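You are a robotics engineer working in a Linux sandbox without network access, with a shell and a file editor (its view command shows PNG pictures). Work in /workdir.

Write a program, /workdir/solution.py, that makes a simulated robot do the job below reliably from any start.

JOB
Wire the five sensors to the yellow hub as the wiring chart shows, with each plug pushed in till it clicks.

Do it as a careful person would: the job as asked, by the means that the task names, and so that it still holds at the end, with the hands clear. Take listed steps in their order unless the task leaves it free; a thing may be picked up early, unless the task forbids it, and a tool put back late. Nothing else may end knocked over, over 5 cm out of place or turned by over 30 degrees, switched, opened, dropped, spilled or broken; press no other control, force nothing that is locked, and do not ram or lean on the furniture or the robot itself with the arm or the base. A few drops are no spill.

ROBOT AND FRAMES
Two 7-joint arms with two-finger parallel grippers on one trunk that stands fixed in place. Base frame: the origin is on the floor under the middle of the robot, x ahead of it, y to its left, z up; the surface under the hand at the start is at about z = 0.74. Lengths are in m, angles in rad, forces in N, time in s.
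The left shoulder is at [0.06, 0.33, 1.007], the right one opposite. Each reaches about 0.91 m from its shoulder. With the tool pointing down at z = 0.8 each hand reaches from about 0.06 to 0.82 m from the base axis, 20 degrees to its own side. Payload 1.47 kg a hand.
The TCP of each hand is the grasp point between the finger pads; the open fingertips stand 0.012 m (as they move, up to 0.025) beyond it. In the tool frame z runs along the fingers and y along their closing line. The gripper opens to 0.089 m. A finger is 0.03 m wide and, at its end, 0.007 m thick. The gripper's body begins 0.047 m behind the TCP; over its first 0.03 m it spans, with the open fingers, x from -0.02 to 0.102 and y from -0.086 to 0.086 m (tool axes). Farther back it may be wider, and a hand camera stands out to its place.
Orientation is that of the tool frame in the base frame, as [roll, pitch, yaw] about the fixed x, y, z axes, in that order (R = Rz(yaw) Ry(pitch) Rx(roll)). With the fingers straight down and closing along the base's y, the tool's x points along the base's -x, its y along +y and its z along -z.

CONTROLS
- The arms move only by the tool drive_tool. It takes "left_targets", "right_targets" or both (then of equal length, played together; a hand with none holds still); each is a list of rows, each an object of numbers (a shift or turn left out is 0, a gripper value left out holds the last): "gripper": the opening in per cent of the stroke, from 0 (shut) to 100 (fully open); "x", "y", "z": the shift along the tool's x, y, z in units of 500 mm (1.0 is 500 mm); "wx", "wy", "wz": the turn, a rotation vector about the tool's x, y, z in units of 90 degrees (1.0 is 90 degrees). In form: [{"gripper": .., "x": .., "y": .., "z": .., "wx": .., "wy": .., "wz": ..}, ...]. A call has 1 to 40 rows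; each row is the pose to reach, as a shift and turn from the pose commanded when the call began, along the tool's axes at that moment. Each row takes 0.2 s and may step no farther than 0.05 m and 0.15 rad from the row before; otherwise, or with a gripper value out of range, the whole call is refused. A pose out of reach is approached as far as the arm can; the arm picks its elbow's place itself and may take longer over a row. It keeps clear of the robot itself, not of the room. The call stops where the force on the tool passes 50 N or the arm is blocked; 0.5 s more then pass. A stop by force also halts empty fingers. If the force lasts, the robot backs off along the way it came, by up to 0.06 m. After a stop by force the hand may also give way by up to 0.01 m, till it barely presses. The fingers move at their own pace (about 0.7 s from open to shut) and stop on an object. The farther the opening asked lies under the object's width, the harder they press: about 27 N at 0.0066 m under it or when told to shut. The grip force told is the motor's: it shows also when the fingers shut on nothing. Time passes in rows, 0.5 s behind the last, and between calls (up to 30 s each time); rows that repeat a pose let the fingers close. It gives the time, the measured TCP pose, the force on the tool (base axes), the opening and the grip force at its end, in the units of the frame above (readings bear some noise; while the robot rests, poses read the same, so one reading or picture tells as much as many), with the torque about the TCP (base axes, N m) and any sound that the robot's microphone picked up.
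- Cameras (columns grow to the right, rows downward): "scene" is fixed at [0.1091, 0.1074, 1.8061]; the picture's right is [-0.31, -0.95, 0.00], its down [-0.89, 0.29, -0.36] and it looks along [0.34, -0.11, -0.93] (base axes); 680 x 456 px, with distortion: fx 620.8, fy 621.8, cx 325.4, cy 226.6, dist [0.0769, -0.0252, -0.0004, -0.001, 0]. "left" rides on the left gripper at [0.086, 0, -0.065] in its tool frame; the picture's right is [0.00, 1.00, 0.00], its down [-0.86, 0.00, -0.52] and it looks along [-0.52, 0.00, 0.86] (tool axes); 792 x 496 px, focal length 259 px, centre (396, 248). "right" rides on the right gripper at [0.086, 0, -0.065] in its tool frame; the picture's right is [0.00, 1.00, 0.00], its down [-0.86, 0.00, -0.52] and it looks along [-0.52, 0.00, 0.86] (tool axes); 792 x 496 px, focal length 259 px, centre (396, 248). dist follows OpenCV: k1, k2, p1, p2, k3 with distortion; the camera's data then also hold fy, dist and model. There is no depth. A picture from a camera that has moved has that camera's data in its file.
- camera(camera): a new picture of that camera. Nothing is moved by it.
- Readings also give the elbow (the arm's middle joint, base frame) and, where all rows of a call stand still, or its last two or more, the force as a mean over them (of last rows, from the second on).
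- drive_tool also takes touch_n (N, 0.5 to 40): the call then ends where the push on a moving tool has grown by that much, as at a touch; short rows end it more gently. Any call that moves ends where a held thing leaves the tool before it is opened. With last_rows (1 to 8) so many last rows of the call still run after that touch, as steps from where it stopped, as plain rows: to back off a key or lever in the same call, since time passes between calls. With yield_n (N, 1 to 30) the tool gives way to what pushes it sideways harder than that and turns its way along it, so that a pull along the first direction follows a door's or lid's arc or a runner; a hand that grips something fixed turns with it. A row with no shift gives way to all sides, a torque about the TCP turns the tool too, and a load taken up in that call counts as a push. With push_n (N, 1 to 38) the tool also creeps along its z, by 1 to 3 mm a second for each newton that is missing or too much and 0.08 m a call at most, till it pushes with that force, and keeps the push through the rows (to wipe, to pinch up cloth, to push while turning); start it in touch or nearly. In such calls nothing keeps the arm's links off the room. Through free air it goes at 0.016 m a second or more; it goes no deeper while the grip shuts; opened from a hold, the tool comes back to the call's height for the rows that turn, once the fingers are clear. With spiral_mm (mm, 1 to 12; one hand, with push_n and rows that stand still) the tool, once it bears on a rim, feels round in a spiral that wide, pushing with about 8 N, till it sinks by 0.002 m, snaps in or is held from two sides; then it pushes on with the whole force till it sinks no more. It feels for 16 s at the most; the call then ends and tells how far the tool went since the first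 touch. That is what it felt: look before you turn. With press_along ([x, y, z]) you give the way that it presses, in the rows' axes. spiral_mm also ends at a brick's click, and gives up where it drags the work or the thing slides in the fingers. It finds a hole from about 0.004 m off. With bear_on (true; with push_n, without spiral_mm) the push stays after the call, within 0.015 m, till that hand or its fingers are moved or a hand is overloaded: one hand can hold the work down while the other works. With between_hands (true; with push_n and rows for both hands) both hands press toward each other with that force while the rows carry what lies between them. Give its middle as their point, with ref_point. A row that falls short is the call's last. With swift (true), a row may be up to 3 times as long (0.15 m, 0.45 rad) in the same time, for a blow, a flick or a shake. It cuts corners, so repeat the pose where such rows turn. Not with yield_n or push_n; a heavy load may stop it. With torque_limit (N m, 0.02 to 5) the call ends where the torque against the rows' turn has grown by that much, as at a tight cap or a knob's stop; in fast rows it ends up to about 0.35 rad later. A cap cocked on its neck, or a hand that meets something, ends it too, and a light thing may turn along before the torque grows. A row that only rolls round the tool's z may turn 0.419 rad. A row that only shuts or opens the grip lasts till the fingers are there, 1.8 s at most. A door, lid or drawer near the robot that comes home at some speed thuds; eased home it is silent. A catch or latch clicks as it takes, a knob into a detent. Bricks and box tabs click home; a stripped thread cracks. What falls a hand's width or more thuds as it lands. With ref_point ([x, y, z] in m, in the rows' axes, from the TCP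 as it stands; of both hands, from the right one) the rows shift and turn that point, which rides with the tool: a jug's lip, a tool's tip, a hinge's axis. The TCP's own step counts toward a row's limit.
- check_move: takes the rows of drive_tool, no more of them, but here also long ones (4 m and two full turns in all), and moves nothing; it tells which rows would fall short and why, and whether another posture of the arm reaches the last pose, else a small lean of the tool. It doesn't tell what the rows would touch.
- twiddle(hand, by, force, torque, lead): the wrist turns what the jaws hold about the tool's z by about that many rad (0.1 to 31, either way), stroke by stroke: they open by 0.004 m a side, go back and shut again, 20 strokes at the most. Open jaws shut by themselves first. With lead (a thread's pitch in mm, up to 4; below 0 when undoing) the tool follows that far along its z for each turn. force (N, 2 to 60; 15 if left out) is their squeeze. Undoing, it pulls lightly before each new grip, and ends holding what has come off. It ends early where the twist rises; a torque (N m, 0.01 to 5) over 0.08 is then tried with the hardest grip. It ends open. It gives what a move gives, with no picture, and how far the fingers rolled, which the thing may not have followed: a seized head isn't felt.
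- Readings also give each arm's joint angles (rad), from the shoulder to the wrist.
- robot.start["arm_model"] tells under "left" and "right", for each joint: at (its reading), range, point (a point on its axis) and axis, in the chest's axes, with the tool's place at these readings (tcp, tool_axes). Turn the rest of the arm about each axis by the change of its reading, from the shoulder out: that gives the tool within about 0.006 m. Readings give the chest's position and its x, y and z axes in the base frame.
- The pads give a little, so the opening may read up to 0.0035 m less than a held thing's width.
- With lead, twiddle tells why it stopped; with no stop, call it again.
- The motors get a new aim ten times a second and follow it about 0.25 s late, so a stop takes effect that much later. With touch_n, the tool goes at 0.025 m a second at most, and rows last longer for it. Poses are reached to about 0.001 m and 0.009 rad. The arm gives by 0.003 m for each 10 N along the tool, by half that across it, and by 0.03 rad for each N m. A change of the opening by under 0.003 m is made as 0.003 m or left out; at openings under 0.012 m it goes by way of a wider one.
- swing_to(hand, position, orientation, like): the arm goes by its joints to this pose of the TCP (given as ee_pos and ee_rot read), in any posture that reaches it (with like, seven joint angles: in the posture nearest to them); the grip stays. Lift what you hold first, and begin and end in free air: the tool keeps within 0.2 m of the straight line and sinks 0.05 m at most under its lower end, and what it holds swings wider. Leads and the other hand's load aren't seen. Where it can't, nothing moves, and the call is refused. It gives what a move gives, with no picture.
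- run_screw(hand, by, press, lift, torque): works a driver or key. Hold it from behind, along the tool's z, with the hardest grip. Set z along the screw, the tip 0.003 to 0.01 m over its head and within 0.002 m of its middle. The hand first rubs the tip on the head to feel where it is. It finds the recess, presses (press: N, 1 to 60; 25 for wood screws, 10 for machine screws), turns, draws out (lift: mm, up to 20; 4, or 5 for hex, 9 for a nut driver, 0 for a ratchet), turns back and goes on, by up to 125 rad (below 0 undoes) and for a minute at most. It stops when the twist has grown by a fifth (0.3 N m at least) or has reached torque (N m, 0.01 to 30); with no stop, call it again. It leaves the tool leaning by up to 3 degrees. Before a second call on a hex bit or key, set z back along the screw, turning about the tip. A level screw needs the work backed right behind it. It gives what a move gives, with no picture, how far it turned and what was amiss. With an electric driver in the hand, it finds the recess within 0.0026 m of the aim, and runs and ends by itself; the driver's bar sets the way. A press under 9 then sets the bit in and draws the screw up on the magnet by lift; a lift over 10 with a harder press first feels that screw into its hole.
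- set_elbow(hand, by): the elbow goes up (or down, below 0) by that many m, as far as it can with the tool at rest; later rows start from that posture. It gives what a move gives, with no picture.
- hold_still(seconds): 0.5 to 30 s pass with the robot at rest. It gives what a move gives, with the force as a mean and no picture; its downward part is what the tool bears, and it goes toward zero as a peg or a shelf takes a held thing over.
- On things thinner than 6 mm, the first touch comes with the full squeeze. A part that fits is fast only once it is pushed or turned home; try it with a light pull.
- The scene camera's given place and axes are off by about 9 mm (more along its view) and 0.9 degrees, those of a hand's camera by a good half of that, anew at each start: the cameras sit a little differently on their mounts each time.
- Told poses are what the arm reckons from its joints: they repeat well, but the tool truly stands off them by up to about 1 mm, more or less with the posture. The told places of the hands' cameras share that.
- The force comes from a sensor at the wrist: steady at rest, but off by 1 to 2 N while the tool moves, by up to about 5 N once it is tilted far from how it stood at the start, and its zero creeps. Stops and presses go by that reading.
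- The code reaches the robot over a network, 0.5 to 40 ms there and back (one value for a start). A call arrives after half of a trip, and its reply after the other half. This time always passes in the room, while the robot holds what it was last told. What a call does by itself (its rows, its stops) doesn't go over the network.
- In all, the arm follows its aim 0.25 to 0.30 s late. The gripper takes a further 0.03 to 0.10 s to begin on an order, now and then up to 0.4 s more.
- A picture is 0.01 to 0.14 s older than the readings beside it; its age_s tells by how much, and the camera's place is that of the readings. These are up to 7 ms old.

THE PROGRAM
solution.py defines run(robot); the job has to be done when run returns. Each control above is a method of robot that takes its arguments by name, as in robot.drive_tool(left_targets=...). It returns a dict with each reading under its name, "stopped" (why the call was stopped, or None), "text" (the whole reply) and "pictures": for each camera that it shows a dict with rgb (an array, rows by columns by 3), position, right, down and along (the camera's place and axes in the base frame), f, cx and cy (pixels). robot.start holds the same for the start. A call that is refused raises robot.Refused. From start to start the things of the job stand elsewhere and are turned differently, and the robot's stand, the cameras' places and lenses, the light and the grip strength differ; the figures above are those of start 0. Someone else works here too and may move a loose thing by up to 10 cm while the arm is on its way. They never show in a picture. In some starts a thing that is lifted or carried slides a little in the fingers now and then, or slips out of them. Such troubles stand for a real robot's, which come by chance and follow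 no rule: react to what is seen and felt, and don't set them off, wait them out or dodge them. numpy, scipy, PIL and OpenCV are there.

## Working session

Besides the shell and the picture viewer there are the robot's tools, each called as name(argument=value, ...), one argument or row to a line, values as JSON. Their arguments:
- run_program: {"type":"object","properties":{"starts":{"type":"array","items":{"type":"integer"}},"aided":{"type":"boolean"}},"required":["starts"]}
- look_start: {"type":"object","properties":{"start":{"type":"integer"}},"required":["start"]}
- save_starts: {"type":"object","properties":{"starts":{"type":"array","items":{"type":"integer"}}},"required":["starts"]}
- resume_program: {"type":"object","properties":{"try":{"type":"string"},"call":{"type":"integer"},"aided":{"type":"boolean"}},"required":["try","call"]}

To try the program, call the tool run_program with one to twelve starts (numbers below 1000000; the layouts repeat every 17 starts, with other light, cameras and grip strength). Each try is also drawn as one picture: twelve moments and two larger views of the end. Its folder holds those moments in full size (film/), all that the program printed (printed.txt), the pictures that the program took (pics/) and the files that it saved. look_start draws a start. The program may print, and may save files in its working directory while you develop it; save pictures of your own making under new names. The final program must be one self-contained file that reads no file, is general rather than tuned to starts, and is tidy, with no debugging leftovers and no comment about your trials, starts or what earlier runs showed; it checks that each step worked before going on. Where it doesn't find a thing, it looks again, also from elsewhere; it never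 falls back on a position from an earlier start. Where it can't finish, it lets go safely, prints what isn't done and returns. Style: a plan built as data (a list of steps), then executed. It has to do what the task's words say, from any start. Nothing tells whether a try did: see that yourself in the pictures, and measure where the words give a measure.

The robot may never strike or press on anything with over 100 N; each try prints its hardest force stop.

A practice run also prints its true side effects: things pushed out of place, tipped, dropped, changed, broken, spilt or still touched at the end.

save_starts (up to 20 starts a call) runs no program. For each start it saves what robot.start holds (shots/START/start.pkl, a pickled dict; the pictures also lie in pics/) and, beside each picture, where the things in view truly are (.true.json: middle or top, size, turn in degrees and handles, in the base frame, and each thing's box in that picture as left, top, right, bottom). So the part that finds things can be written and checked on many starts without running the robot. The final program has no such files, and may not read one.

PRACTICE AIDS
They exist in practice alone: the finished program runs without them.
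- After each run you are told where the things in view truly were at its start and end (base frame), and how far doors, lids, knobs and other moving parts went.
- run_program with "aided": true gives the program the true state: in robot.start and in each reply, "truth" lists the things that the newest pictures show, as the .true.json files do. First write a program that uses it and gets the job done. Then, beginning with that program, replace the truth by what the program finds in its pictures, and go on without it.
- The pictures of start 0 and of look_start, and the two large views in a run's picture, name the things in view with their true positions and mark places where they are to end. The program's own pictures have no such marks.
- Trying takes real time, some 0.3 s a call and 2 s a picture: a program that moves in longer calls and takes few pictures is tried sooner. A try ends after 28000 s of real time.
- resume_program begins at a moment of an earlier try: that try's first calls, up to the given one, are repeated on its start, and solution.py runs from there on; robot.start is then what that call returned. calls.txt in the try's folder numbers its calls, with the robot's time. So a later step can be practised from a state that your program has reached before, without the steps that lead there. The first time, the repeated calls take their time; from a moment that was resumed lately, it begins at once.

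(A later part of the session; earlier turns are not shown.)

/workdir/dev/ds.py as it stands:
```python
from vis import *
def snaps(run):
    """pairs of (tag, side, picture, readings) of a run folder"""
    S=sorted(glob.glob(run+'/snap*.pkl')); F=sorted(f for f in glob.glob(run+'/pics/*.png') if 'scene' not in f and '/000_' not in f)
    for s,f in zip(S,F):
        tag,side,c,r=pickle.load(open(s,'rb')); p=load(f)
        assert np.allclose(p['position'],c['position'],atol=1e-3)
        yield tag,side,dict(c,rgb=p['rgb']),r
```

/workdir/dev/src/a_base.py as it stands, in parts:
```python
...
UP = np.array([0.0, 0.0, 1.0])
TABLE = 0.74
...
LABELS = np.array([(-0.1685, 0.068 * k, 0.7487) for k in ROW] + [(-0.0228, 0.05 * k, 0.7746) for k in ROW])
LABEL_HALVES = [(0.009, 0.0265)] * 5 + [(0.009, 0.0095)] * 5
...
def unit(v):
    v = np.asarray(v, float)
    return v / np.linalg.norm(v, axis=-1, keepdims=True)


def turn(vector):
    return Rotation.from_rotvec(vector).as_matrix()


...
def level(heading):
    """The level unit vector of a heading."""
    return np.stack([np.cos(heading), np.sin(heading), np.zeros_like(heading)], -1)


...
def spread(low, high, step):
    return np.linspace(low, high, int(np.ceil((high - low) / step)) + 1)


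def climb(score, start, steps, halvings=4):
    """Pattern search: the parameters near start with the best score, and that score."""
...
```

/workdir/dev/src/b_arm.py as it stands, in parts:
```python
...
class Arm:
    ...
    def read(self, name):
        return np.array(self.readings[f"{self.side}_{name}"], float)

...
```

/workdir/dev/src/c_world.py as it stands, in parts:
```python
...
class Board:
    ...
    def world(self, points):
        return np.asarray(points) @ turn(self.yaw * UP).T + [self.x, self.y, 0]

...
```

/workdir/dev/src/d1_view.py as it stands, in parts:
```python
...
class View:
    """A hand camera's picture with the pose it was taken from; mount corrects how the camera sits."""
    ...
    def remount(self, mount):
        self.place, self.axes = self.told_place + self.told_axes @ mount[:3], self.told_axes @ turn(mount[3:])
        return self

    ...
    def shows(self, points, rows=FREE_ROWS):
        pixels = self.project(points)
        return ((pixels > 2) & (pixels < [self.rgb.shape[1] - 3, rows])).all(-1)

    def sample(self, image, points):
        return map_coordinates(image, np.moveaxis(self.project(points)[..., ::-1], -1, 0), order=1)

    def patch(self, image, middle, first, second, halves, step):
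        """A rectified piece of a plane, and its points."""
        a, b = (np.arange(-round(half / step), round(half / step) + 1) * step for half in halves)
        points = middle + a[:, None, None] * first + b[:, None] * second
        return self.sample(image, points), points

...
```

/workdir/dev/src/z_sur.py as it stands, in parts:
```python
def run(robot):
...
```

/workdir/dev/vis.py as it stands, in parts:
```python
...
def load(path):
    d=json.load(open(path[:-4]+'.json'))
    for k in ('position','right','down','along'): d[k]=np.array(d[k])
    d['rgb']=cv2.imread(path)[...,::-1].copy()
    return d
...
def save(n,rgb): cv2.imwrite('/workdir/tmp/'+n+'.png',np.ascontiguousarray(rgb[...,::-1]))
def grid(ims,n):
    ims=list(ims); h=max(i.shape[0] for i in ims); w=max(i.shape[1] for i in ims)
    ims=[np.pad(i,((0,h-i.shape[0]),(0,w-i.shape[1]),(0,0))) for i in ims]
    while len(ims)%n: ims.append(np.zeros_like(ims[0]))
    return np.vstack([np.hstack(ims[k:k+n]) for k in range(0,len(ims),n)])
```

run_program(
  starts=[34,35,36,37,39,43,44,46,48,50],
  aided=true,
)

```text
start 34: the program ran to its end; ended at 33 s after 21 calls; force stops 0; side effects: none; picture: runs/013_start34/film.png
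truly, at the start (base frame, m): yellow lead middle [0.615, 0.423, 0.743]; yellow plug middle [0.479, 0.429, 0.747], turned -83.0 degrees; yellow plug middle [0.485, 0.383, 0.747], turned -83.0 degrees; orange lead middle [0.499, 0.304, 0.743]; orange plug middle [0.362, 0.31, 0.747], turned -83.0 degrees; orange plug middle [0.368, 0.265, 0.747], turned -83.0 degrees; green lead middle [0.53, 0.172, 0.743]; green plug middle [0.397, 0.203, 0.747], turned -94.0 degrees; green plug middle [0.394, 0.158, 0.747], turned -94.0 degrees; purple lead middle [0.57, -0.336, 0.743]; purple plug middle [0.444, -0.285, 0.747], turned -103.0 degrees; purple plug middle [0.434, -0.329, 0.747], turned -103.0 degrees; blue lead middle [0.569, -0.47, 0.743]; blue plug middle [0.451, -0.401, 0.747], turned -111.0 degrees; blue plug middle [0.435, -0.444, 0.747], turned -111.0 degrees; wiring chart middle [0.757, -0.09, 0.873], turned -92.0 degrees
truly, at the end (base frame, m): yellow lead middle [0.615, 0.423, 0.743]; yellow plug middle [0.479, 0.429, 0.747], turned -83.0 degrees; yellow plug middle [0.485, 0.383, 0.747], turned -83.0 degrees; orange lead middle [0.499, 0.304, 0.743]; orange plug middle [0.362, 0.31, 0.747], turned -83.0 degrees; orange plug middle [0.368, 0.265, 0.747], turned -83.0 degrees; green lead middle [0.53, 0.172, 0.743]; green plug middle [0.397, 0.203, 0.747], turned -94.0 degrees; green plug middle [0.394, 0.158, 0.747], turned -94.0 degrees; purple lead middle [0.57, -0.336, 0.743]; purple plug middle [0.444, -0.285, 0.747], turned -103.0 degrees; purple plug middle [0.434, -0.329, 0.747], turned -103.0 degrees; blue lead middle [0.569, -0.47, 0.743]; blue plug middle [0.451, -0.401, 0.747], turned -111.0 degrees; blue plug middle [0.435, -0.444, 0.747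], turned -111.0 degrees

start 35: the program ran to its end; ended at 36 s after 22 calls; force stops 0; side effects: none; picture: runs/013_start35/film.png
truly, at the start (base frame, m): yellow lead middle [0.513, 0.473, 0.743]; yellow plug middle [0.378, 0.454, 0.747], turned -72.0 degrees; yellow plug middle [0.392, 0.41, 0.747], turned -72.0 degrees; orange lead middle [0.599, 0.38, 0.743]; orange plug middle [0.462, 0.379, 0.747], turned -80.0 degrees; orange plug middle [0.47, 0.334, 0.747], turned -80.0 degrees; green lead middle [0.611, 0.237, 0.743]; green plug middle [0.481, 0.278, 0.747], turned -98.0 degrees; green plug middle [0.475, 0.233, 0.747], turned -98.0 degrees; purple lead middle [0.656, -0.198, 0.743]; purple plug middle [0.521, -0.218, 0.747], turned -74.0 degrees; purple plug middle [0.536, -0.261, 0.747], turned -71.0 degrees; blue lead middle [0.522, -0.363, 0.743]; blue plug middle [0.39, -0.332, 0.747], turned -94.0 degrees; blue plug middle [0.387, -0.377, 0.747], turned -94.0 degrees
truly, at the end (base frame, m): yellow lead middle [0.513, 0.473, 0.743]; yellow plug middle [0.378, 0.454, 0.747], turned -72.0 degrees; yellow plug middle [0.392, 0.41, 0.747], turned -72.0 degrees; orange lead middle [0.599, 0.38, 0.743]; orange plug middle [0.462, 0.379, 0.747], turned -80.0 degrees; orange plug middle [0.47, 0.334, 0.747], turned -80.0 degrees; green lead middle [0.611, 0.237, 0.743]; green plug middle [0.481, 0.278, 0.747], turned -98.0 degrees; green plug middle [0.475, 0.233, 0.747], turned -98.0 degrees; purple lead middle [0.656, -0.198, 0.743]; purple plug middle [0.521, -0.218, 0.747], turned -74.0 degrees; purple plug middle [0.536, -0.261, 0.747], turned -71.0 degrees; blue lead middle [0.522, -0.363, 0.743]; blue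 plug middle [0.39, -0.332, 0.747], turned -94.0 degrees; blue plug middle [0.387, -0.377, 0.747], turned -94.0 degrees

start 36: the program ran to its end; ended at 36 s after 21 calls; force stops 0; side effects: none; picture: runs/013_start36/film.png
truly, at the start (base frame, m): yellow lead middle [0.636, 0.255, 0.743]; yellow plug middle [0.5, 0.268, 0.747], turned -85.0 degrees; yellow plug middle [0.504, 0.222, 0.747], turned -85.0 degrees; orange lead middle [0.534, 0.201, 0.744]; orange plug middle [0.406, 0.24, 0.747], turned -68.0 degrees; orange plug middle [0.423, 0.198, 0.747], turned -68.0 degrees; green lead middle [0.531, 0.091, 0.743]; green plug middle [0.401, 0.131, 0.747], turned -97.0 degrees; green plug middle [0.395, 0.086, 0.747], turned -97.0 degrees; purple lead middle [0.623, -0.458, 0.743]; purple plug middle [0.508, -0.385, 0.747], turned -112.0 degrees; purple plug middle [0.49, -0.427, 0.747], turned -112.0 degrees; blue lead middle [0.642, -0.567, 0.743]; blue plug middle [0.522, -0.501, 0.747], turned -109.0 degrees; blue plug middle [0.507, -0.544, 0.747], turned -109.0 degrees
truly, at the end (base frame, m): yellow lead middle [0.636, 0.255, 0.743]; yellow plug middle [0.5, 0.268, 0.747], turned -85.0 degrees; yellow plug middle [0.504, 0.222, 0.747], turned -85.0 degrees; orange lead middle [0.534, 0.201, 0.744]; orange plug middle [0.406, 0.24, 0.747], turned -68.0 degrees; orange plug middle [0.423, 0.198, 0.747], turned -68.0 degrees; green lead middle [0.531, 0.091, 0.743]; green plug middle [0.401, 0.131, 0.747], turned -97.0 degrees; green plug middle [0.395, 0.086, 0.747], turned -97.0 degrees; purple lead middle [0.623, -0.458, 0.743]; purple plug middle [0.508, -0.385, 0.747], turned -112.0 degrees; purple plug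 middle [0.49, -0.427, 0.747], turned -112.0 degrees; blue lead middle [0.642, -0.567, 0.743]; blue plug middle [0.522, -0.501, 0.747], turned -109.0 degrees; blue plug middle [0.507, -0.544, 0.747], turned -109.0 degrees

start 37: the program ran to its end; ended at 37 s after 22 calls; force stops 0; side effects: none; picture: runs/013_start37/film.png
truly, at the start (base frame, m): yellow lead middle [0.676, 0.501, 0.743]; yellow plug middle [0.54, 0.486, 0.747], turned -74.0 degrees; yellow plug middle [0.553, 0.442, 0.747], turned -74.0 degrees; orange lead middle [0.62, 0.333, 0.743]; orange plug middle [0.485, 0.351, 0.747], turned -88.0 degrees; orange plug middle [0.487, 0.305, 0.747], turned -88.0 degrees; green lead middle [0.767, 0.312, 0.744]; green plug middle [0.632, 0.33, 0.748], turned -88.0 degrees; green plug middle [0.634, 0.284, 0.747], turned -87.0 degrees; purple lead middle [0.657, -0.215, 0.743]; purple plug middle [0.519, -0.231, 0.747], turned -63.0 degrees; purple plug middle [0.539, -0.272, 0.747], turned -63.0 degrees; blue lead middle [0.641, -0.396, 0.743]; blue plug middle [0.513, -0.352, 0.747], turned -99.0 degrees; blue plug middle [0.505, -0.396, 0.747], turned -99.0 degrees
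truly, at the end (base frame, m): yellow lead middle [0.676, 0.501, 0.743]; yellow plug middle [0.54, 0.486, 0.747], turned -74.0 degrees; yellow plug middle [0.553, 0.442, 0.747], turned -74.0 degrees; orange lead middle [0.62, 0.333, 0.743]; orange plug middle [0.485, 0.351, 0.747], turned -88.0 degrees; orange plug middle [0.487, 0.305, 0.747], turned -88.0 degrees; green lead middle [0.767, 0.312, 0.744]; green plug middle [0.632, 0.33, 0.748], turned -88.0 degrees; green plug middle [0.634, 0.284, 0.747], turned -87.0 degrees; purple lead middle [0.657, -0.215, 0.743]; purple plug middle [0.519, -0.231, 0.747], turned -63.0 degrees; purple plug middle [0.539, -0.272, 0.747], turned -63.0 degrees; blue lead middle [0.641, -0.396, 0.743]; blue plug middle [0.513, -0.352, 0.747], turned -99.0 degrees; blue plug middle [0.505, -0.396, 0.747], turned -99.0 degrees

start 39: the program ran to its end; ended at 32 s after 21 calls; force stops 0; side effects: none; picture: runs/013_start39/film.png
truly, at the start (base frame, m): yellow lead middle [0.599, 0.348, 0.744]; yellow plug middle [0.47, 0.393, 0.747], turned -100.0 degrees; yellow plug middle [0.464, 0.361, 0.747], turned -103.0 degrees; orange lead middle [0.613, 0.293, 0.744]; orange plug middle [0.479, 0.287, 0.747], turned -78.0 degrees; orange plug middle [0.483, 0.248, 0.747], turned -80.0 degrees; green lead middle [0.555, 0.21, 0.743]; green plug middle [0.418, 0.235, 0.747], turned -83.0 degrees; green plug middle [0.424, 0.189, 0.747], turned -82.0 degrees; purple lead middle [0.57, -0.278, 0.744]; purple plug middle [0.433, -0.289, 0.747], turned -77.0 degrees; purple plug middle [0.444, -0.322, 0.747], turned -78.0 degrees; blue lead middle [0.577, -0.33, 0.744]; blue plug middle [0.46, -0.391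, 0.747], turned -52.0 degrees; blue plug middle [0.472, -0.417, 0.747], turned -55.0 degrees
truly, at the end (base frame, m): yellow lead middle [0.599, 0.348, 0.744]; yellow plug middle [0.47, 0.393, 0.747], turned -100.0 degrees; yellow plug middle [0.464, 0.361, 0.747], turned -103.0 degrees; orange lead middle [0.613, 0.293, 0.744]; orange plug middle [0.479, 0.287, 0.747], turned -78.0 degrees; orange plug middle [0.483, 0.248, 0.747], turned -80.0 degrees; green lead middle [0.555, 0.21, 0.743]; green plug middle [0.418, 0.235, 0.747], turned -83.0 degrees; green plug middle [0.424, 0.189, 0.747], turned -82.0 degrees; purple lead middle [0.57, -0.278, 0.744]; purple plug middle [0.433, -0.289, 0.747], turned -77.0 degrees; purple plug middle [0.444, -0.322, 0.747], turned -78.0 degrees; blue lead middle [0.577, -0.33, 0.744]; blue plug middle [0.46, -0.391, 0.747], turned -52.0 degrees; blue plug middle [0.472, -0.417, 0.747], turned -55.0 degrees

start 43: the program ran to its end; ended at 30 s after 20 calls; force stops 0; side effects: none; picture: runs/013_start43/film.png
truly, at the start (base frame, m): yellow lead middle [0.571, 0.332, 0.743]; yellow plug middle [0.436, 0.349, 0.747], turned -87.0 degrees; yellow plug middle [0.438, 0.304, 0.747], turned -87.0 degrees; orange lead middle [0.587, 0.236, 0.743]; orange plug middle [0.452, 0.252, 0.747], turned -87.0 degrees; orange plug middle [0.454, 0.207, 0.747], turned -87.0 degrees; green lead middle [0.682, 0.195, 0.745]; green plug middle [0.551, 0.158, 0.747], turned 104.0 degrees; green plug middle [0.578, 0.12, 0.748], turned 131.0 degrees; purple lead middle [0.673, -0.409, 0.745]; purple plug middle [0.55, -0.339, 0.747], turned -112.0 degrees; purple plug middle [0.543, -0.384, 0.747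], turned -111.0 degrees; blue lead middle [0.683, -0.437, 0.745]; blue plug middle [0.547, -0.459, 0.748], turned -71.0 degrees; blue plug middle [0.566, -0.503, 0.747], turned -72.0 degrees
truly, at the end (base frame, m): yellow lead middle [0.571, 0.332, 0.743]; yellow plug middle [0.436, 0.349, 0.747], turned -87.0 degrees; yellow plug middle [0.438, 0.304, 0.747], turned -87.0 degrees; orange lead middle [0.587, 0.236, 0.743]; orange plug middle [0.452, 0.252, 0.747], turned -87.0 degrees; orange plug middle [0.454, 0.207, 0.747], turned -87.0 degrees; green lead middle [0.682, 0.195, 0.745]; green plug middle [0.551, 0.158, 0.747], turned 104.0 degrees; green plug middle [0.578, 0.12, 0.748], turned 131.0 degrees; purple lead middle [0.673, -0.409, 0.745]; purple plug middle [0.55, -0.339, 0.747], turned -112.0 degrees; purple plug middle [0.543, -0.384, 0.747], turned -111.0 degrees; blue lead middle [0.683, -0.437, 0.745]; blue plug middle [0.547, -0.459, 0.748], turned -71.0 degrees; blue plug middle [0.566, -0.503, 0.747], turned -72.0 degrees

start 44: the program ran to its end; ended at 35 s after 21 calls; force stops 0; side effects: none; picture: runs/013_start44/film.png
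truly, at the start (base frame, m): yellow lead middle [0.626, 0.312, 0.744]; yellow plug middle [0.484, 0.314, 0.747], turned -86.0 degrees; yellow plug middle [0.503, 0.269, 0.747], turned -84.0 degrees; orange lead middle [0.687, 0.267, 0.744]; orange plug middle [0.582, 0.189, 0.747], turned -40.0 degrees; orange plug middle [0.601, 0.158, 0.747], turned -47.0 degrees; green lead middle [0.592, 0.146, 0.743]; green plug middle [0.456, 0.138, 0.747], turned -77.0 degrees; green plug middle [0.466, 0.094, 0.747], turned -77.0 degrees; purple lead middle [0.68, -0.474, 0.743]; purple plug middle [0.567, -0.397, 0.747], turned -114.0 degrees; purple plug middle [0.549, -0.436, 0.748], turned -111.0 degrees; blue lead middle [0.583, -0.485, 0.744]; blue plug middle [0.438, -0.498, 0.747], turned -75.0 degrees; blue plug middle [0.47, -0.544, 0.747], turned -80.0 degrees
truly, at the end (base frame, m): yellow lead middle [0.626, 0.312, 0.744]; yellow plug middle [0.484, 0.314, 0.747], turned -86.0 degrees; yellow plug middle [0.503, 0.269, 0.747], turned -84.0 degrees; orange lead middle [0.687, 0.267, 0.744]; orange plug middle [0.582, 0.189, 0.747], turned -40.0 degrees; orange plug middle [0.601, 0.158, 0.747], turned -47.0 degrees; green lead middle [0.592, 0.146, 0.743]; green plug middle [0.456, 0.138, 0.747], turned -77.0 degrees; green plug middle [0.466, 0.094, 0.747], turned -77.0 degrees; purple lead middle [0.68, -0.474, 0.743]; purple plug middle [0.567, -0.397, 0.747], turned -114.0 degrees; purple plug middle [0.549, -0.436, 0.748], turned -111.0 degrees; blue lead middle [0.583, -0.485, 0.744]; blue plug middle [0.438, -0.498, 0.747], turned -75.0 degrees; blue plug middle [0.47, -0.544, 0.747], turned -80.0 degrees

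start 46: the program ran to its end; ended at 35 s after 21 calls; force stops 0; side effects: none; picture: runs/013_start46/film.png
truly, at the start (base frame, m): yellow lead middle [0.688, 0.287, 0.744]; yellow plug middle [0.581, 0.373, 0.747], turned -120.0 degrees; yellow plug middle [0.561, 0.335, 0.747], turned -117.0 degrees; orange lead middle [0.67, 0.243, 0.744]; orange plug middle [0.528, 0.264, 0.747], turned -94.0 degrees; orange plug middle [0.546, 0.215, 0.747], turned -91.0 degrees; green lead middle [0.611, 0.132, 0.743]; green plug middle [0.477, 0.158, 0.747], turned -91.0 degrees; green plug middle [0.476, 0.113, 0.747], turned -91.0 degrees; purple lead middle [0.702, -0.32, 0.743]; purple plug middle [0.567, -0.339, 0.747], turned -72.0 degrees; purple plug middle [0.581, -0.382, 0.748], turned -71.0 degrees; blue lead middle [0.632, -0.391, 0.743]; blue plug middle [0.5, -0.357, 0.747], turned -95.0 degrees; blue plug middle [0.497, -0.403, 0.747], turned -95.0 degrees
truly, at the end (base frame, m): yellow lead middle [0.688, 0.287, 0.744]; yellow plug middle [0.581, 0.373, 0.747], turned -120.0 degrees; yellow plug middle [0.561, 0.335, 0.747], turned -117.0 degrees; orange lead middle [0.67, 0.243, 0.744]; orange plug middle [0.528, 0.264, 0.747], turned -94.0 degrees; orange plug middle [0.546, 0.215, 0.747], turned -91.0 degrees; green lead middle [0.611, 0.132, 0.743]; green plug middle [0.477, 0.158, 0.747], turned -91.0 degrees; green plug middle [0.476, 0.113, 0.747], turned -91.0 degrees; purple lead middle [0.702, -0.32, 0.743]; purple plug middle [0.567, -0.339, 0.747], turned -72.0 degrees; purple plug middle [0.581, -0.382, 0.748], turned -71.0 degrees; blue lead middle [0.632, -0.391, 0.743]; blue plug middle [0.5, -0.357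, 0.747], turned -95.0 degrees; blue plug middle [0.497, -0.403, 0.747], turned -95.0 degrees

start 48: the program ran to its end; ended at 31 s after 20 calls; force stops 0; side effects: none; picture: runs/013_start48/film.png
truly, at the start (base frame, m): yellow lead middle [0.755, 0.241, 0.743]; yellow plug middle [0.636, 0.309, 0.747], turned -112.0 degrees; yellow plug middle [0.621, 0.266, 0.747], turned -110.0 degrees; orange lead middle [0.793, 0.125, 0.746]; orange plug middle [0.697, 0.221, 0.748], turned -124.0 degrees; orange plug middle [0.668, 0.181, 0.747], turned -122.0 degrees; green lead middle [0.715, 0.136, 0.743]; green plug middle [0.579, 0.117, 0.747], turned -73.0 degrees; green plug middle [0.594, 0.075, 0.747], turned -74.0 degrees; purple lead middle [0.67, -0.416, 0.743]; purple plug middle [0.538, -0.384, 0.747], turned -94.0 degrees; purple plug middle [0.535, -0.43, 0.747], turned -94.0 degrees; blue lead middle [0.706, -0.483, 0.743]; blue plug middle [0.57, -0.478, 0.747], turned -82.0 degrees; blue plug middle [0.576, -0.523, 0.747], turned -82.0 degrees
truly, at the end (base frame, m): yellow lead middle [0.755, 0.241, 0.743]; yellow plug middle [0.636, 0.309, 0.747], turned -112.0 degrees; yellow plug middle [0.621, 0.266, 0.747], turned -110.0 degrees; orange lead middle [0.793, 0.125, 0.746]; orange plug middle [0.697, 0.221, 0.748], turned -124.0 degrees; orange plug middle [0.668, 0.181, 0.747], turned -122.0 degrees; green lead middle [0.715, 0.136, 0.743]; green plug middle [0.579, 0.117, 0.747], turned -73.0 degrees; green plug middle [0.594, 0.075, 0.747], turned -74.0 degrees; purple lead middle [0.67, -0.416, 0.743]; purple plug middle [0.538, -0.384, 0.747], turned -94.0 degrees; purple plug middle [0.535, -0.43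, 0.747], turned -94.0 degrees; blue lead middle [0.706, -0.483, 0.743]; blue plug middle [0.57, -0.478, 0.747], turned -82.0 degrees; blue plug middle [0.576, -0.523, 0.747], turned -82.0 degrees

start 50: the program ran to its end; ended at 32 s after 21 calls; force stops 0; side effects: none; picture: runs/013_start50/film.png
truly, at the start (base frame, m): yellow lead middle [0.573, 0.293, 0.743]; yellow plug middle [0.451, 0.353, 0.747], turned -107.0 degrees; yellow plug middle [0.438, 0.31, 0.747], turned -107.0 degrees; orange lead middle [0.65, 0.218, 0.743]; orange plug middle [0.517, 0.248, 0.747], turned -93.0 degrees; orange plug middle [0.514, 0.203, 0.747], turned -93.0 degrees; green lead middle [0.576, 0.148, 0.743]; green plug middle [0.447, 0.193, 0.747], turned -100.0 degrees; green plug middle [0.44, 0.149, 0.747], turned -100.0 degrees; purple lead middle [0.606, -0.299, 0.747]; purple plug middle [0.47, -0.328, 0.747], turned -56.0 degrees; purple plug middle [0.495, -0.366, 0.747], turned -56.0 degrees; blue lead middle [0.545, -0.401, 0.743]; blue plug middle [0.408, -0.4, 0.747], turned -81.0 degrees; blue plug middle [0.416, -0.445, 0.747], turned -81.0 degrees; wiring chart middle [0.781, -0.064, 0.873], turned -98.0 degrees
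truly, at the end (base frame, m): yellow lead middle [0.573, 0.293, 0.743]; yellow plug middle [0.451, 0.353, 0.747], turned -107.0 degrees; yellow plug middle [0.438, 0.31, 0.747], turned -107.0 degrees; orange lead middle [0.65, 0.218, 0.743]; orange plug middle [0.517, 0.248, 0.747], turned -93.0 degrees; orange plug middle [0.514, 0.203, 0.747], turned -93.0 degrees; green lead middle [0.576, 0.148, 0.743]; green plug middle [0.447, 0.193, 0.747], turned -100.0 degrees; green plug middle [0.44, 0.149, 0.747], turned -100.0 degrees; purple lead middle [0.606, -0.299, 0.747]; purple plug middle [0.47, -0.328, 0.747], turned -56.0 degrees; purple plug middle [0.495, -0.366, 0.747], turned -56.0 degrees; blue lead middle [0.545, -0.401, 0.743]; blue plug middle [0.408, -0.4, 0.747], turned -81.0 degrees; blue plug middle [0.416, -0.445, 0.747], turned -81.0 degrees
```

```bash
cd /workdir/dev; cat > h.py <<'E'
import pickle,json,time,os,glob,sys
for _f in sorted(glob.glob('/workdir/dev/src/[a-g]*_*.py')): exec(compile(open(_f).read(),_f,'exec'))
np.set_printoptions(linewidth=220,suppress=True,precision=3)
import vis
def truth(i):
    T={}
    for n in ('scene','left','right'):
        for t in json.load(open(f'/workdir/shots/{i%17}/pics/000_{n}.true.json'))['things']: T[(t['name'],tuple(t['centre']))]=t
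    return list(T.values())
BOARDS={0:(.545,-.05),1:(.595,0),2:(.595,-.15),3:(.695,0),4:(.595,0),5:(.595,-.05),6:(.695,0),7:(.595,0),8:(.695,0),9:(.645,-.1),10:(.645,-.15),11:(.545,-.05),12:(.695,-.1),13:(.595,-.1),14:(.745,-.15),15:(.695,-.1),16:(.595,-.1)}
from ds import snaps
HUES=dict(yellow=-83,orange=-48,green=-145,purple=66.6,blue=126)
def num(run): return int(run.split('start')[1])
def runs(n): return sorted(glob.glob(f'/workdir/runs/{n}_start*'),key=num)
def views(run):
    for tag,side,c,r in snaps(run):
        tool=np.array(r[side+'_ee_pos']),Rotation.from_euler('xyz',r[side+'_ee_rot']).as_matrix()
        yield tag,View(c,tool,r['mount'],r['cast']),r['board'] and Board(*r['board']),r
E
grep -h "^Board.*(Board" ../runs/013_*/log.txt | cut -c1-260 | sed 's/np.float64//g' | awk '{print}' | cut -c70-200
cat > t_p.py <<'E'
from h import *
ims=[]
for r in runs('013'):
    tag,v,b,rd=next(views(r)); ims.append(v.rgb[:330,130:660].astype(np.uint8))
    print(num(r),[(t['centre'],t['yaw']) for t in rd['truth'] if 'chart' in t['name']])
vis.save('a',vis.grid(ims,3))
E
python3 t_p.py
```

```text
oard(x=(0.5434933817335624), y=(-0.04975842228561522), yaw=(0.00023998081163412107)), array([[ 0.   ,  0.002,  0.001,  0.   , -0.01
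Board(x=(0.5940471960513874), y=(0.00027071731043337065), yaw=(0.0005827371916833067)), array([[-0.003, -0.001, -0.01 ,  0.007, -0.
58503988659)) (Board(x=(0.5940818276896289), y=(-0.1493732099317844), yaw=(0.001459489184709877)), array([[ 0.001,  0.   , -0.001, 
0658503988659)) (Board(x=(0.6940105668980935), y=(0.00036346066148278784), yaw=(0.0005363969960103447)), array([[ 0.003, -0.003,  0
oard(x=(0.5941602955630038), y=(-0.04982338151784543), yaw=(0.0011118840246913887)), array([[-0.007,  0.003, -0.008,  0.001, -0.006
58503988659)) (Board(x=(0.6434973844227885), y=(-0.10004799788834075), yaw=(0.001570129897650489)), array([[-0.004,  0.001, -0.007,
58503988659)) (Board(x=(0.6440292711657776), y=(-0.14994887641178206), yaw=(0.0012977202119131412)), array([[ 0.   , -0.003, -0.001
oard(x=(0.6922518428137108), y=(-0.10014301613505529), yaw=(-0.0036581276200229047)), array([[-0.002,  0.   , -0.004,  0.   , -0.00
58503988659)) (Board(x=(0.7441116184968217), y=(-0.1491187016318685), yaw=(-0.0015195070761330996)), array([[-0.003,  0.005,  0.001
oard(x=(0.5942740243682308), y=(-0.10010291790139736), yaw=(-0.0022202549158394625)), array([[ 0.006, -0.005,  0.004, -0.004, -0.00
34 [([0.757, -0.09, 0.873], -92.0)]
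35 [([0.888, 0.077, 0.873], -86.0)]
36 [([0.835, -0.219, 0.873], -74.0)]
37 [([0.964, -0.017, 0.873], -87.0)]
39 [([0.849, -0.032, 0.873], -84.0)]
43 [([0.916, -0.036, 0.873], -107.0)]
44 [([0.878, -0.073, 0.873], -73.0)]
46 [([0.94, 0.002, 0.873], -83.0)]
48 [([1.007, -0.278, 0.873], -109.0)]
50 [([0.781, -0.064, 0.873], -98.0)]
```

View /workdir/tmp/a.png

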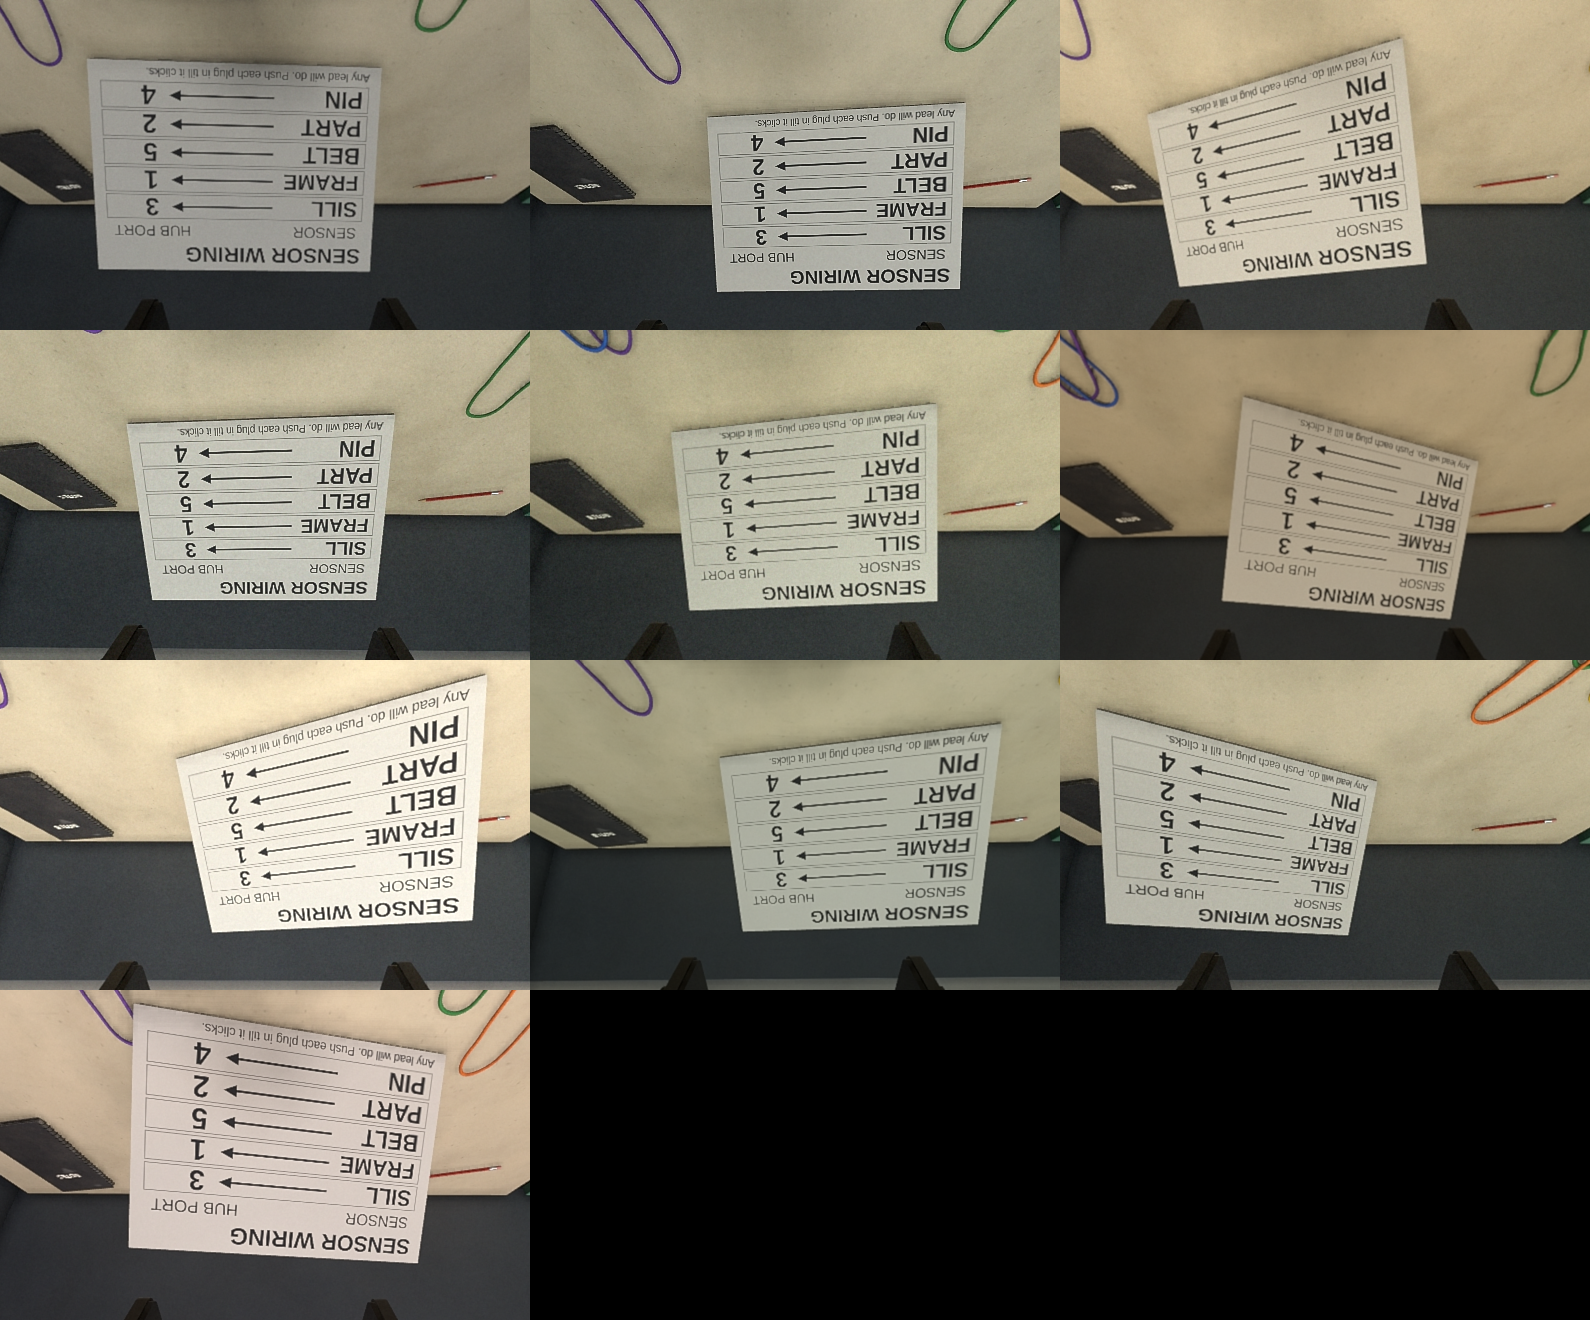

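```bash
cd /workdir/dev; cat > t_p.py <<'E'
from h import *
ims=[]
for r in runs('013')[:10:3]:
    V=list(views(r)); tag,v,b,rd=V[0]; m={V[-1][3]['left_ee_pos'][1]>0 and 0}
    side='left' if np.linalg.norm(v.tool[0]-rd['left_ee_pos'])<1e-3 else 'right'
    v.remount([x[3]['mount'] for x in V[-2:]][side=='left'])
    t=[t for t in rd['truth'] if 'chart' in t['name']][0]; yaw=np.radians(t['yaw']+90); a=level(yaw); right=np.cross(a,UP); l=np.radians(20)
    up=a*np.sin(l)+UP*np.cos(l); mid=np.r_[t['centre'][:2],TABLE]-0.0965*a+0.141*up
    im,_=v.patch(v.red,mid,-up,right,(0.16,0.23),0.001); im=np.dstack([im]*3).astype(np.uint8).copy()
    im=cv2.resize(im,None,fx=1.6,fy=1.6)
    for k in range(-200,201,50): cv2.line(im,(int((230+k)*1.6),0),(int((230+k)*1.6),14),(255,0,0)); cv2.line(im,(0,int((160+k)*1.6)),(14,int((160+k)*1.6)),(255,0,0))
    ims.append(im)
vis.save('a',vis.grid(ims,2))
E
python3 t_p.py
```

```text
(no output)
```

View /workdir/tmp/a.png

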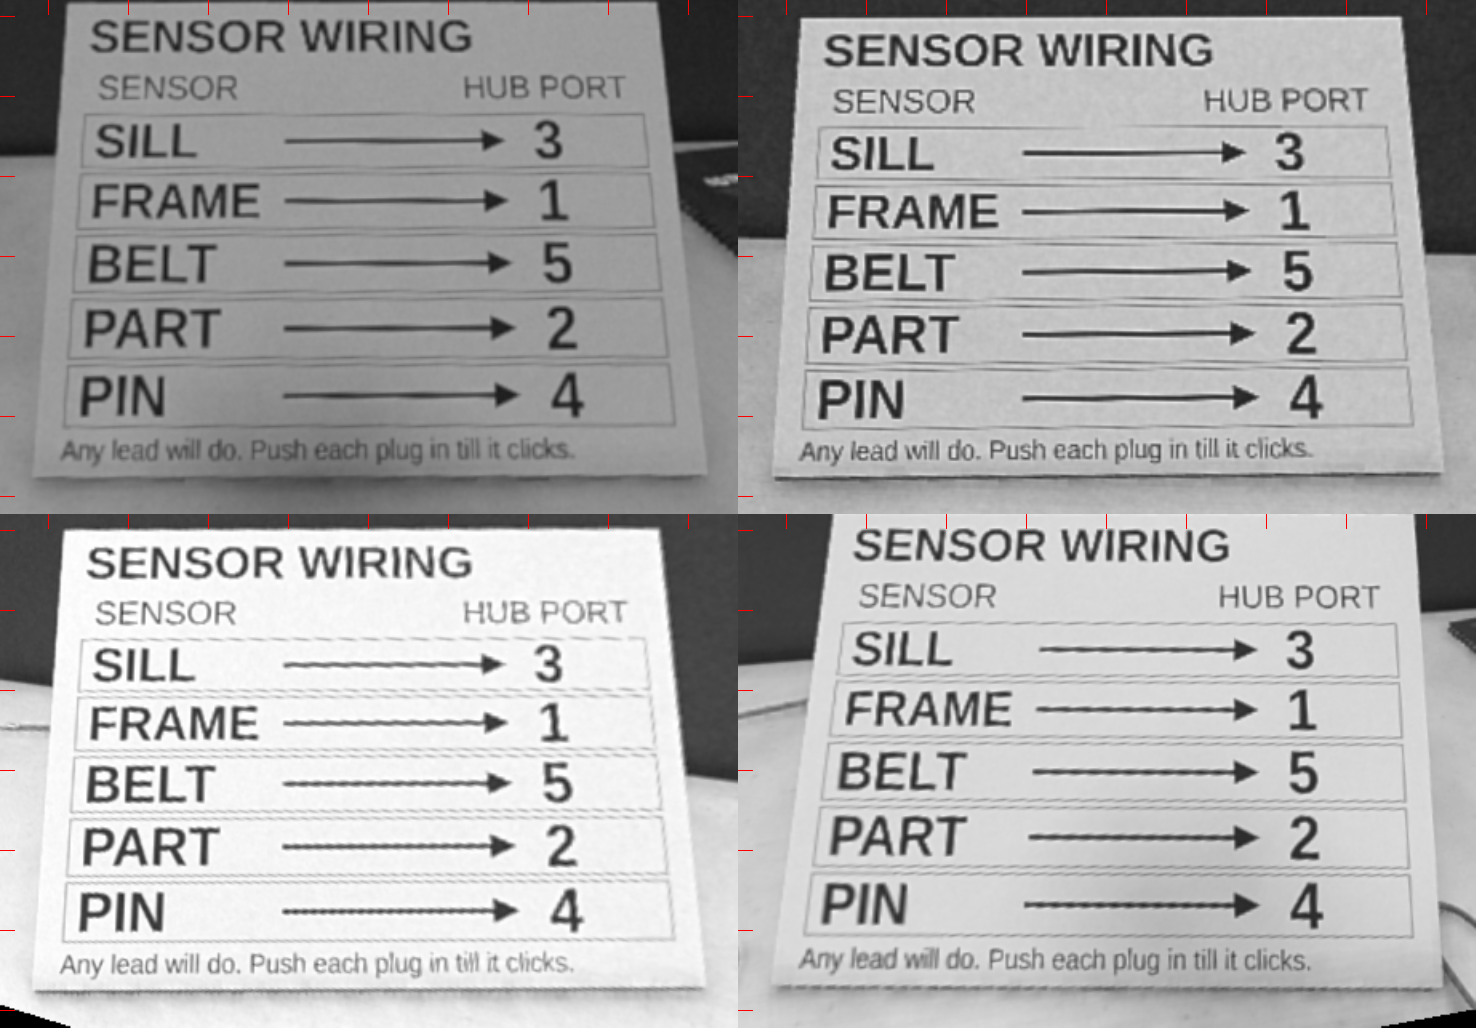

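```bash
cd /workdir/dev; cat > t_p.py <<'E'
from h import *
for r in runs('013')[:10:2]:
    V=list(views(r)); tag,v,b,rd=V[0]
    side='left' if np.linalg.norm(v.tool[0]-rd['left_ee_pos'])<1e-3 else 'right'
    v.remount([x[3]['mount'] for x in V[-2:]][side=='left'])
    t=[t for t in rd['truth'] if 'chart' in t['name']][0]; yaw=np.radians(t['yaw']+90); a=level(yaw); right=np.cross(a,UP); l=np.radians(35)
    up=a*np.sin(l)+UP*np.cos(l); mid=np.r_[t['centre'][:2],TABLE]-0.0965*a+0.16*up
    im,_=v.patch(v.red,mid,-up,right,(0.18,0.23),0.001)
    ink=1-im/cv2.morphologyEx(im,cv2.MORPH_CLOSE,np.ones((15,15)))
    n,lab,st,cen=cv2.connectedComponentsWithStats((ink>0.35).astype(np.uint8))
    print(num(r),[(x-230,x+w-230,round(340-c[1],1)) for (x,y,w,h,ar),c in zip(st.tolist(),cen.tolist()) if 100<w<200 and h<25])
    print('    ',[(x-230,x+w-230,round(340-c[1],1),h) for (x,y,w,h,ar),c in zip(st.tolist(),cen.tolist()) if x>330 and h>18 and w<40][:6], min(st[(st[:,3]>20)&(st[:,3]<32)&(st[:,4]>100),0])-230)
E
python3 t_p.py
```

```text
34 [(-54, 102, 208.6), (-54, 101, 167.4), (-54, 100, 127.0), (-54, 99, 87.0), (-53, 98, 47.8)]
     [(224, 231, 249.4, 107), (126, 144, 209.2, 27), (224, 231, 183.5, 37), (125, 143, 166.6, 27), (123, 142, 127.7, 26), (121, 140, 86.6, 26)] -201
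36 [(-47, 111, 209.2), (-48, 108, 167.9), (-49, 106, 127.6), (-50, 103, 87.7), (-51, 101, 48.7)]
     [(134, 153, 209.3, 28), (132, 150, 166.5, 27), (229, 231, 163.1, 20), (226, 231, 128.0, 35), (128, 147, 127.6, 26), (125, 144, 86.9, 26)] -192
39 [(-54, 102, 209.6), (-54, 101, 168.5), (-54, 100, 128.0), (-54, 99, 87.9), (-54, 97, 48.7)]
     [(224, 231, 246.1, 124), (125, 143, 209.8, 27), (125, 142, 167.4, 27), (123, 141, 128.1, 26), (121, 139, 87.6, 27), (119, 140, 48.1, 26)] -200
44 [(-55, 102, 212.6), (-55, 100, 171.0), (-54, 100, 130.0), (-55, 99, 89.2), (-54, 98, 49.4)]
     [(224, 231, 258.7, 118), (124, 143, 213.1, 28), (124, 142, 170.1, 27), (122, 141, 130.7, 27), (121, 139, 89.0, 26), (119, 139, 49.7, 27)] -202
48 [(-55, 100, 213.3), (-55, 99, 171.6), (-55, 99, 130.6), (-54, 98, 90.0), (-54, 97, 50.0)]
     [(224, 231, 295.3, 51), (122, 141, 213.6, 28), (122, 140, 170.4, 28), (121, 139, 130.9, 28), (119, 138, 89.3, 27), (118, 139, 49.6, 27)] -202/workdir/dev/t_p.py:9: RuntimeWarning: invalid value encountered in divide
  ink=1-im/cv2.morphologyEx(im,cv2.MORPH_CLOSE,np.ones((15,15)))
```

```bash
cd /workdir/dev; cat > src/d3_chart.py <<'E'
# ---------------------------------------------------------------- finding and reading the chart

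SHEET = (0.21, 0.316)  # half its width, and its length up the slope
SHEET_LEAN = np.radians(33)
LINES = 0.0485 + 0.0388 * np.arange(5)


def on_sheet(pose, across, upward):
    """Points of the sheet; its pose is the x and y of the middle of its lower edge, and its yaw."""
    pose = np.asarray(pose)[..., None, :]
    back, foot = level(pose[..., 2]), pose * [1, 1, 0] + TABLE * UP
    slope = back * np.sin(SHEET_LEAN) + UP * np.cos(SHEET_LEAN)
    return foot + np.asarray(across)[:, None] * np.cross(back, UP) + np.asarray(upward)[:, None] * slope


def ink(image, size):
    """How much darker each pixel is than the paper around it."""
    return 1 - (image + 10) / (cv2.morphologyEx(image, cv2.MORPH_CLOSE, np.ones((size, size))) + 10)


def chart_pose(view, board):
    """The pose at which the sheet's five lines of word, arrow and digit fit the picture, or None."""
    shaft = spread(-0.045, 0.075, 0.03)
    groups = [(shaft, [0], 1), (shaft, [-0.011, 0.011], -1), ([0.086], [-0.002, 0.002], 0.3), ([0.108, 0.155], [0], -0.4),
              ([0.122, 0.13], [-0.008, 0.008], 0.3), ([-0.17, -0.155, -0.14], [-0.006, 0.006], 0.3), ([-0.062], [0], -0.2)]
    marks = [(x, line + dy, weight / len(xs) / len(dys) / 5) for xs, dys, weight in groups
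             for x in xs for dy in dys for line in LINES]
    across, upward, weights = np.array(marks).T
    dark = ink(view.red, 11)
    poses = [board.x, board.y, board.yaw] + grid(spread(0.02, 0.36, 0.005), spread(-0.27, 0.27, 0.03), spread(-0.7, 0.7, 0.06))

    def score(blur):
        image = cv2.GaussianBlur(dark, (0, 0), blur)
        return lambda poses: view.sample(image, on_sheet(poses, across, upward)) @ weights

    fits = [climb(score(1.0), pose, [0.003, 0.008, 0.03]) for pose in poses[np.argsort(-score(2.0)(poses))[:20]]]
    pose, match = max(fits, key=lambda fit: fit[1])
    return pose if match > 0.2 else None


def chart_balls(pose):
    return np.pad(on_sheet(pose, *grid(spread(-SHEET[0], SHEET[0], 0.02), spread(0, SHEET[1], 0.02)).T), ((0, 0), (0, 1)))


def lettering(strokes):
    """The writing in a picture of strokes, cut to its box and brought to a standard size, level and contrast."""
    count, parts, stats, _ = cv2.connectedComponentsWithStats((strokes > 0.5 * np.percentile(strokes, 99)).astype(np.uint8))
    tall = np.flatnonzero((stats[:, 3] > 0.3 * len(strokes)) & (stats[:, 3] < len(strokes)) & (np.arange(count) > 0))
    x, y, width, height = cv2.boundingRect(np.isin(parts, tall).astype(np.uint8))
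    if not width:
        return np.zeros(24 * 96)
    image = cv2.GaussianBlur(cv2.resize(strokes[y:y + height, x:x + width], (96, 24)), (0, 0), 1.2).ravel()
    return unit(image - image.mean())


def read_chart(view, pose, board_views, board):
    """For each sensor, the socket of the port that the chart gives it; None unless every line reads clearly."""
    foot, right, slope = on_sheet(pose, [0, 1, 0], [0, 0, 1])
    written = [lettering(ink(view.patch(view.red, on_sheet(pose, [x], [line])[0], foot - slope, right - foot,
                                        (0.0165, half), 0.0005)[0], 31))
               for x, half in ((-0.126, 0.062), (0.127, 0.02)) for line in LINES]
    ahead, left, _ = turn(board.yaw * UP).T
    likeness = np.full((10, 10), -1.0)
    for seen in board_views:
        for k, (middle, halves) in enumerate(zip(board.world(LABELS), LABEL_HALVES)):
            image, points = seen.patch(seen.red, middle, -ahead, -left, np.subtract(halves, 0.0008), 0.00025)
            if seen.shows(points).all():
                likeness[k] = np.maximum(likeness[k], written @ lettering(image - np.percentile(image, 10)))
    orders = []
    for block in (likeness[:5, :5], likeness[5:, 5:]):
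        lines = linear_sum_assignment(-block)[1]
        if (block.argmax(1) != lines).any() or block.max(1).min() < 0.6:
            return None
        orders.append(lines)
    return 5 + np.argsort(orders[1])[orders[0]]


E
cat > t_p.py <<'E'
from h import *
import h
ls=linear_sum_assignment
def spy(b):
    s=np.sort(-b,1); print('   best',s[:,-1].round(2),'second',s[:,-2].round(2),end=''); return ls(b)
h.linear_sum_assignment=spy
for r in runs('013'):
    V=list(views(r)); tag,v,b,rd=V[0]; board=V[-1][2]; M=[V[-1][3]['mount'],V[-2][3]['mount']]
    t0=time.time(); p=chart_pose(v,b); t0=time.time()-t0
    t=[t for t in rd['truth'] if 'chart' in t['name']][0]; yaw=np.radians(t['yaw']+90); foot=np.r_[t['centre'][:2],0]-0.0965*level(yaw)
    print(num(r),(p[:2]-foot[:2])*1e3,round(np.degrees(p[2]-yaw),1),f'{t0:.1f}s',end='')
    BV=[x[1].remount(M[k//3]) for k,x in enumerate(V[1:7])]
    print(read_chart(v,p,BV,board))
E
sed -i 's/return pose if match > 0.2 else None/print(round(match,2),end=" ") ; return pose if match > 0.2 else None/' src/d3_chart.py; python3 t_p.py; sed -i 's/print(round(match,2),end=" ") ; //' src/d3_chart.py
```

```text
0.66 34 [-0.309 -0.499] -0.2 0.8s   best [0.96 0.95 0.95 0.97 0.96] second [0.12 0.33 0.23 0.3  0.21]   best [0.97 0.95 0.94 0.95 0.92] second [0.25 0.56 0.55 0.03 0.48][7 5 9 6 8]
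0.56 35 [-48.93    2.203] -1.9 0.5s   best [0.18 0.94 0.96 0.95 0.98] second [0.02 0.25 0.23 0.3  0.25]None
0.58 36 [ -3.183 -10.956] -0.4 0.5s   best [0.81 0.91 0.93 0.94 0.94] second [-0.01  0.34  0.28  0.33  0.17]   best [0.96 0.97 0.87 0.97 0.93] second [0.3  0.52 0.57 0.09 0.47][7 5 9 6 8]
0.7 37 [-2.202 -2.579] -2.0 0.8s   best [0.91 0.96 0.97 0.97 0.98] second [0.18 0.24 0.28 0.29 0.23]   best [0.98 0.97 0.95 0.98 0.96] second [0.32 0.55 0.6  0.04 0.58][7 5 9 6 8]
0.65 39 [-7.661 -5.121] -0.3 0.5s   best [0.93 0.97 0.95 0.97 0.96] second [0.08 0.32 0.23 0.3  0.22]   best [0.96 0.93 0.86 0.97 0.92] second [0.25 0.56 0.53 0.05 0.43][7 5 9 6 8]
0.58 43 [1.839 8.179] 0.6 0.7s   best [0.91 0.94 0.95 0.95 0.96] second [0.12 0.3  0.25 0.32 0.24]   best [0.97 0.97 0.94 0.97 0.95] second [0.27 0.52 0.58 0.12 0.5 ][7 5 9 6 8]
0.57 44 [-6.224 -2.573] 0.3 0.5s   best [0.66 0.85 0.9  0.96 0.96] second [-0.01  0.32  0.27  0.32  0.12]   best [0.95 0.96 0.83 0.97 0.94] second [0.22 0.44 0.54 0.33 0.45][7 5 9 6 8]
0.6 46 [8.523 4.153] -0.4 0.5s   best [0.82 0.94 0.97 0.96 0.98] second [0.08 0.27 0.29 0.34 0.23]   best [0.97 0.98 0.94 0.97 0.96] second [0.51 0.53 0.56 0.42 0.51][7 5 9 6 8]
0.63 48 [-1.14   5.028] -0.0 0.7s   best [0.97 0.95 0.96 0.97 0.98] second [0.15 0.27 0.23 0.33 0.25]   best [0.98 0.98 0.92 0.98 0.97] second [0.3  0.49 0.56 0.32 0.52][7 5 9 6 8]
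0.72 50 [ 8.304 -0.88 ] -0.2 0.5s   best [0.35 0.68 0.86 0.95 0.99] second [-0.02  0.31  0.24  0.31  0.09]None
```

```bash
cd /workdir/dev; cat > t_q.py <<'E'
from h import *
ims=[]
for r in [runs('013')[k] for k in (2,6,9,4)]:
    V=list(views(r)); tag,v,b,rd=V[0]; p=chart_pose(v,b)
    foot,right,slope=on_sheet(p,[0,1,0],[0,0,1])
    im,_=v.patch(v.red,on_sheet(p,[0],[0.13])[0],foot-slope,right-foot,(0.13,0.23),0.0006); im=np.dstack([im]*3).astype(np.uint8).copy()
    P=lambda x,y:(int((x+0.23)/0.0006),int((0.26-y)/0.0006))
    for l in LINES:
        for x,half in ((-0.126, 0.062), (0.127, 0.02)): cv2.rectangle(im,P(x-half,l-0.0165),P(x+half,l+0.0165),(255,0,0))
    ims.append(im)
vis.save('a',vis.grid(ims,2))
E
python3 t_q.py
```

```text
(no output)
```

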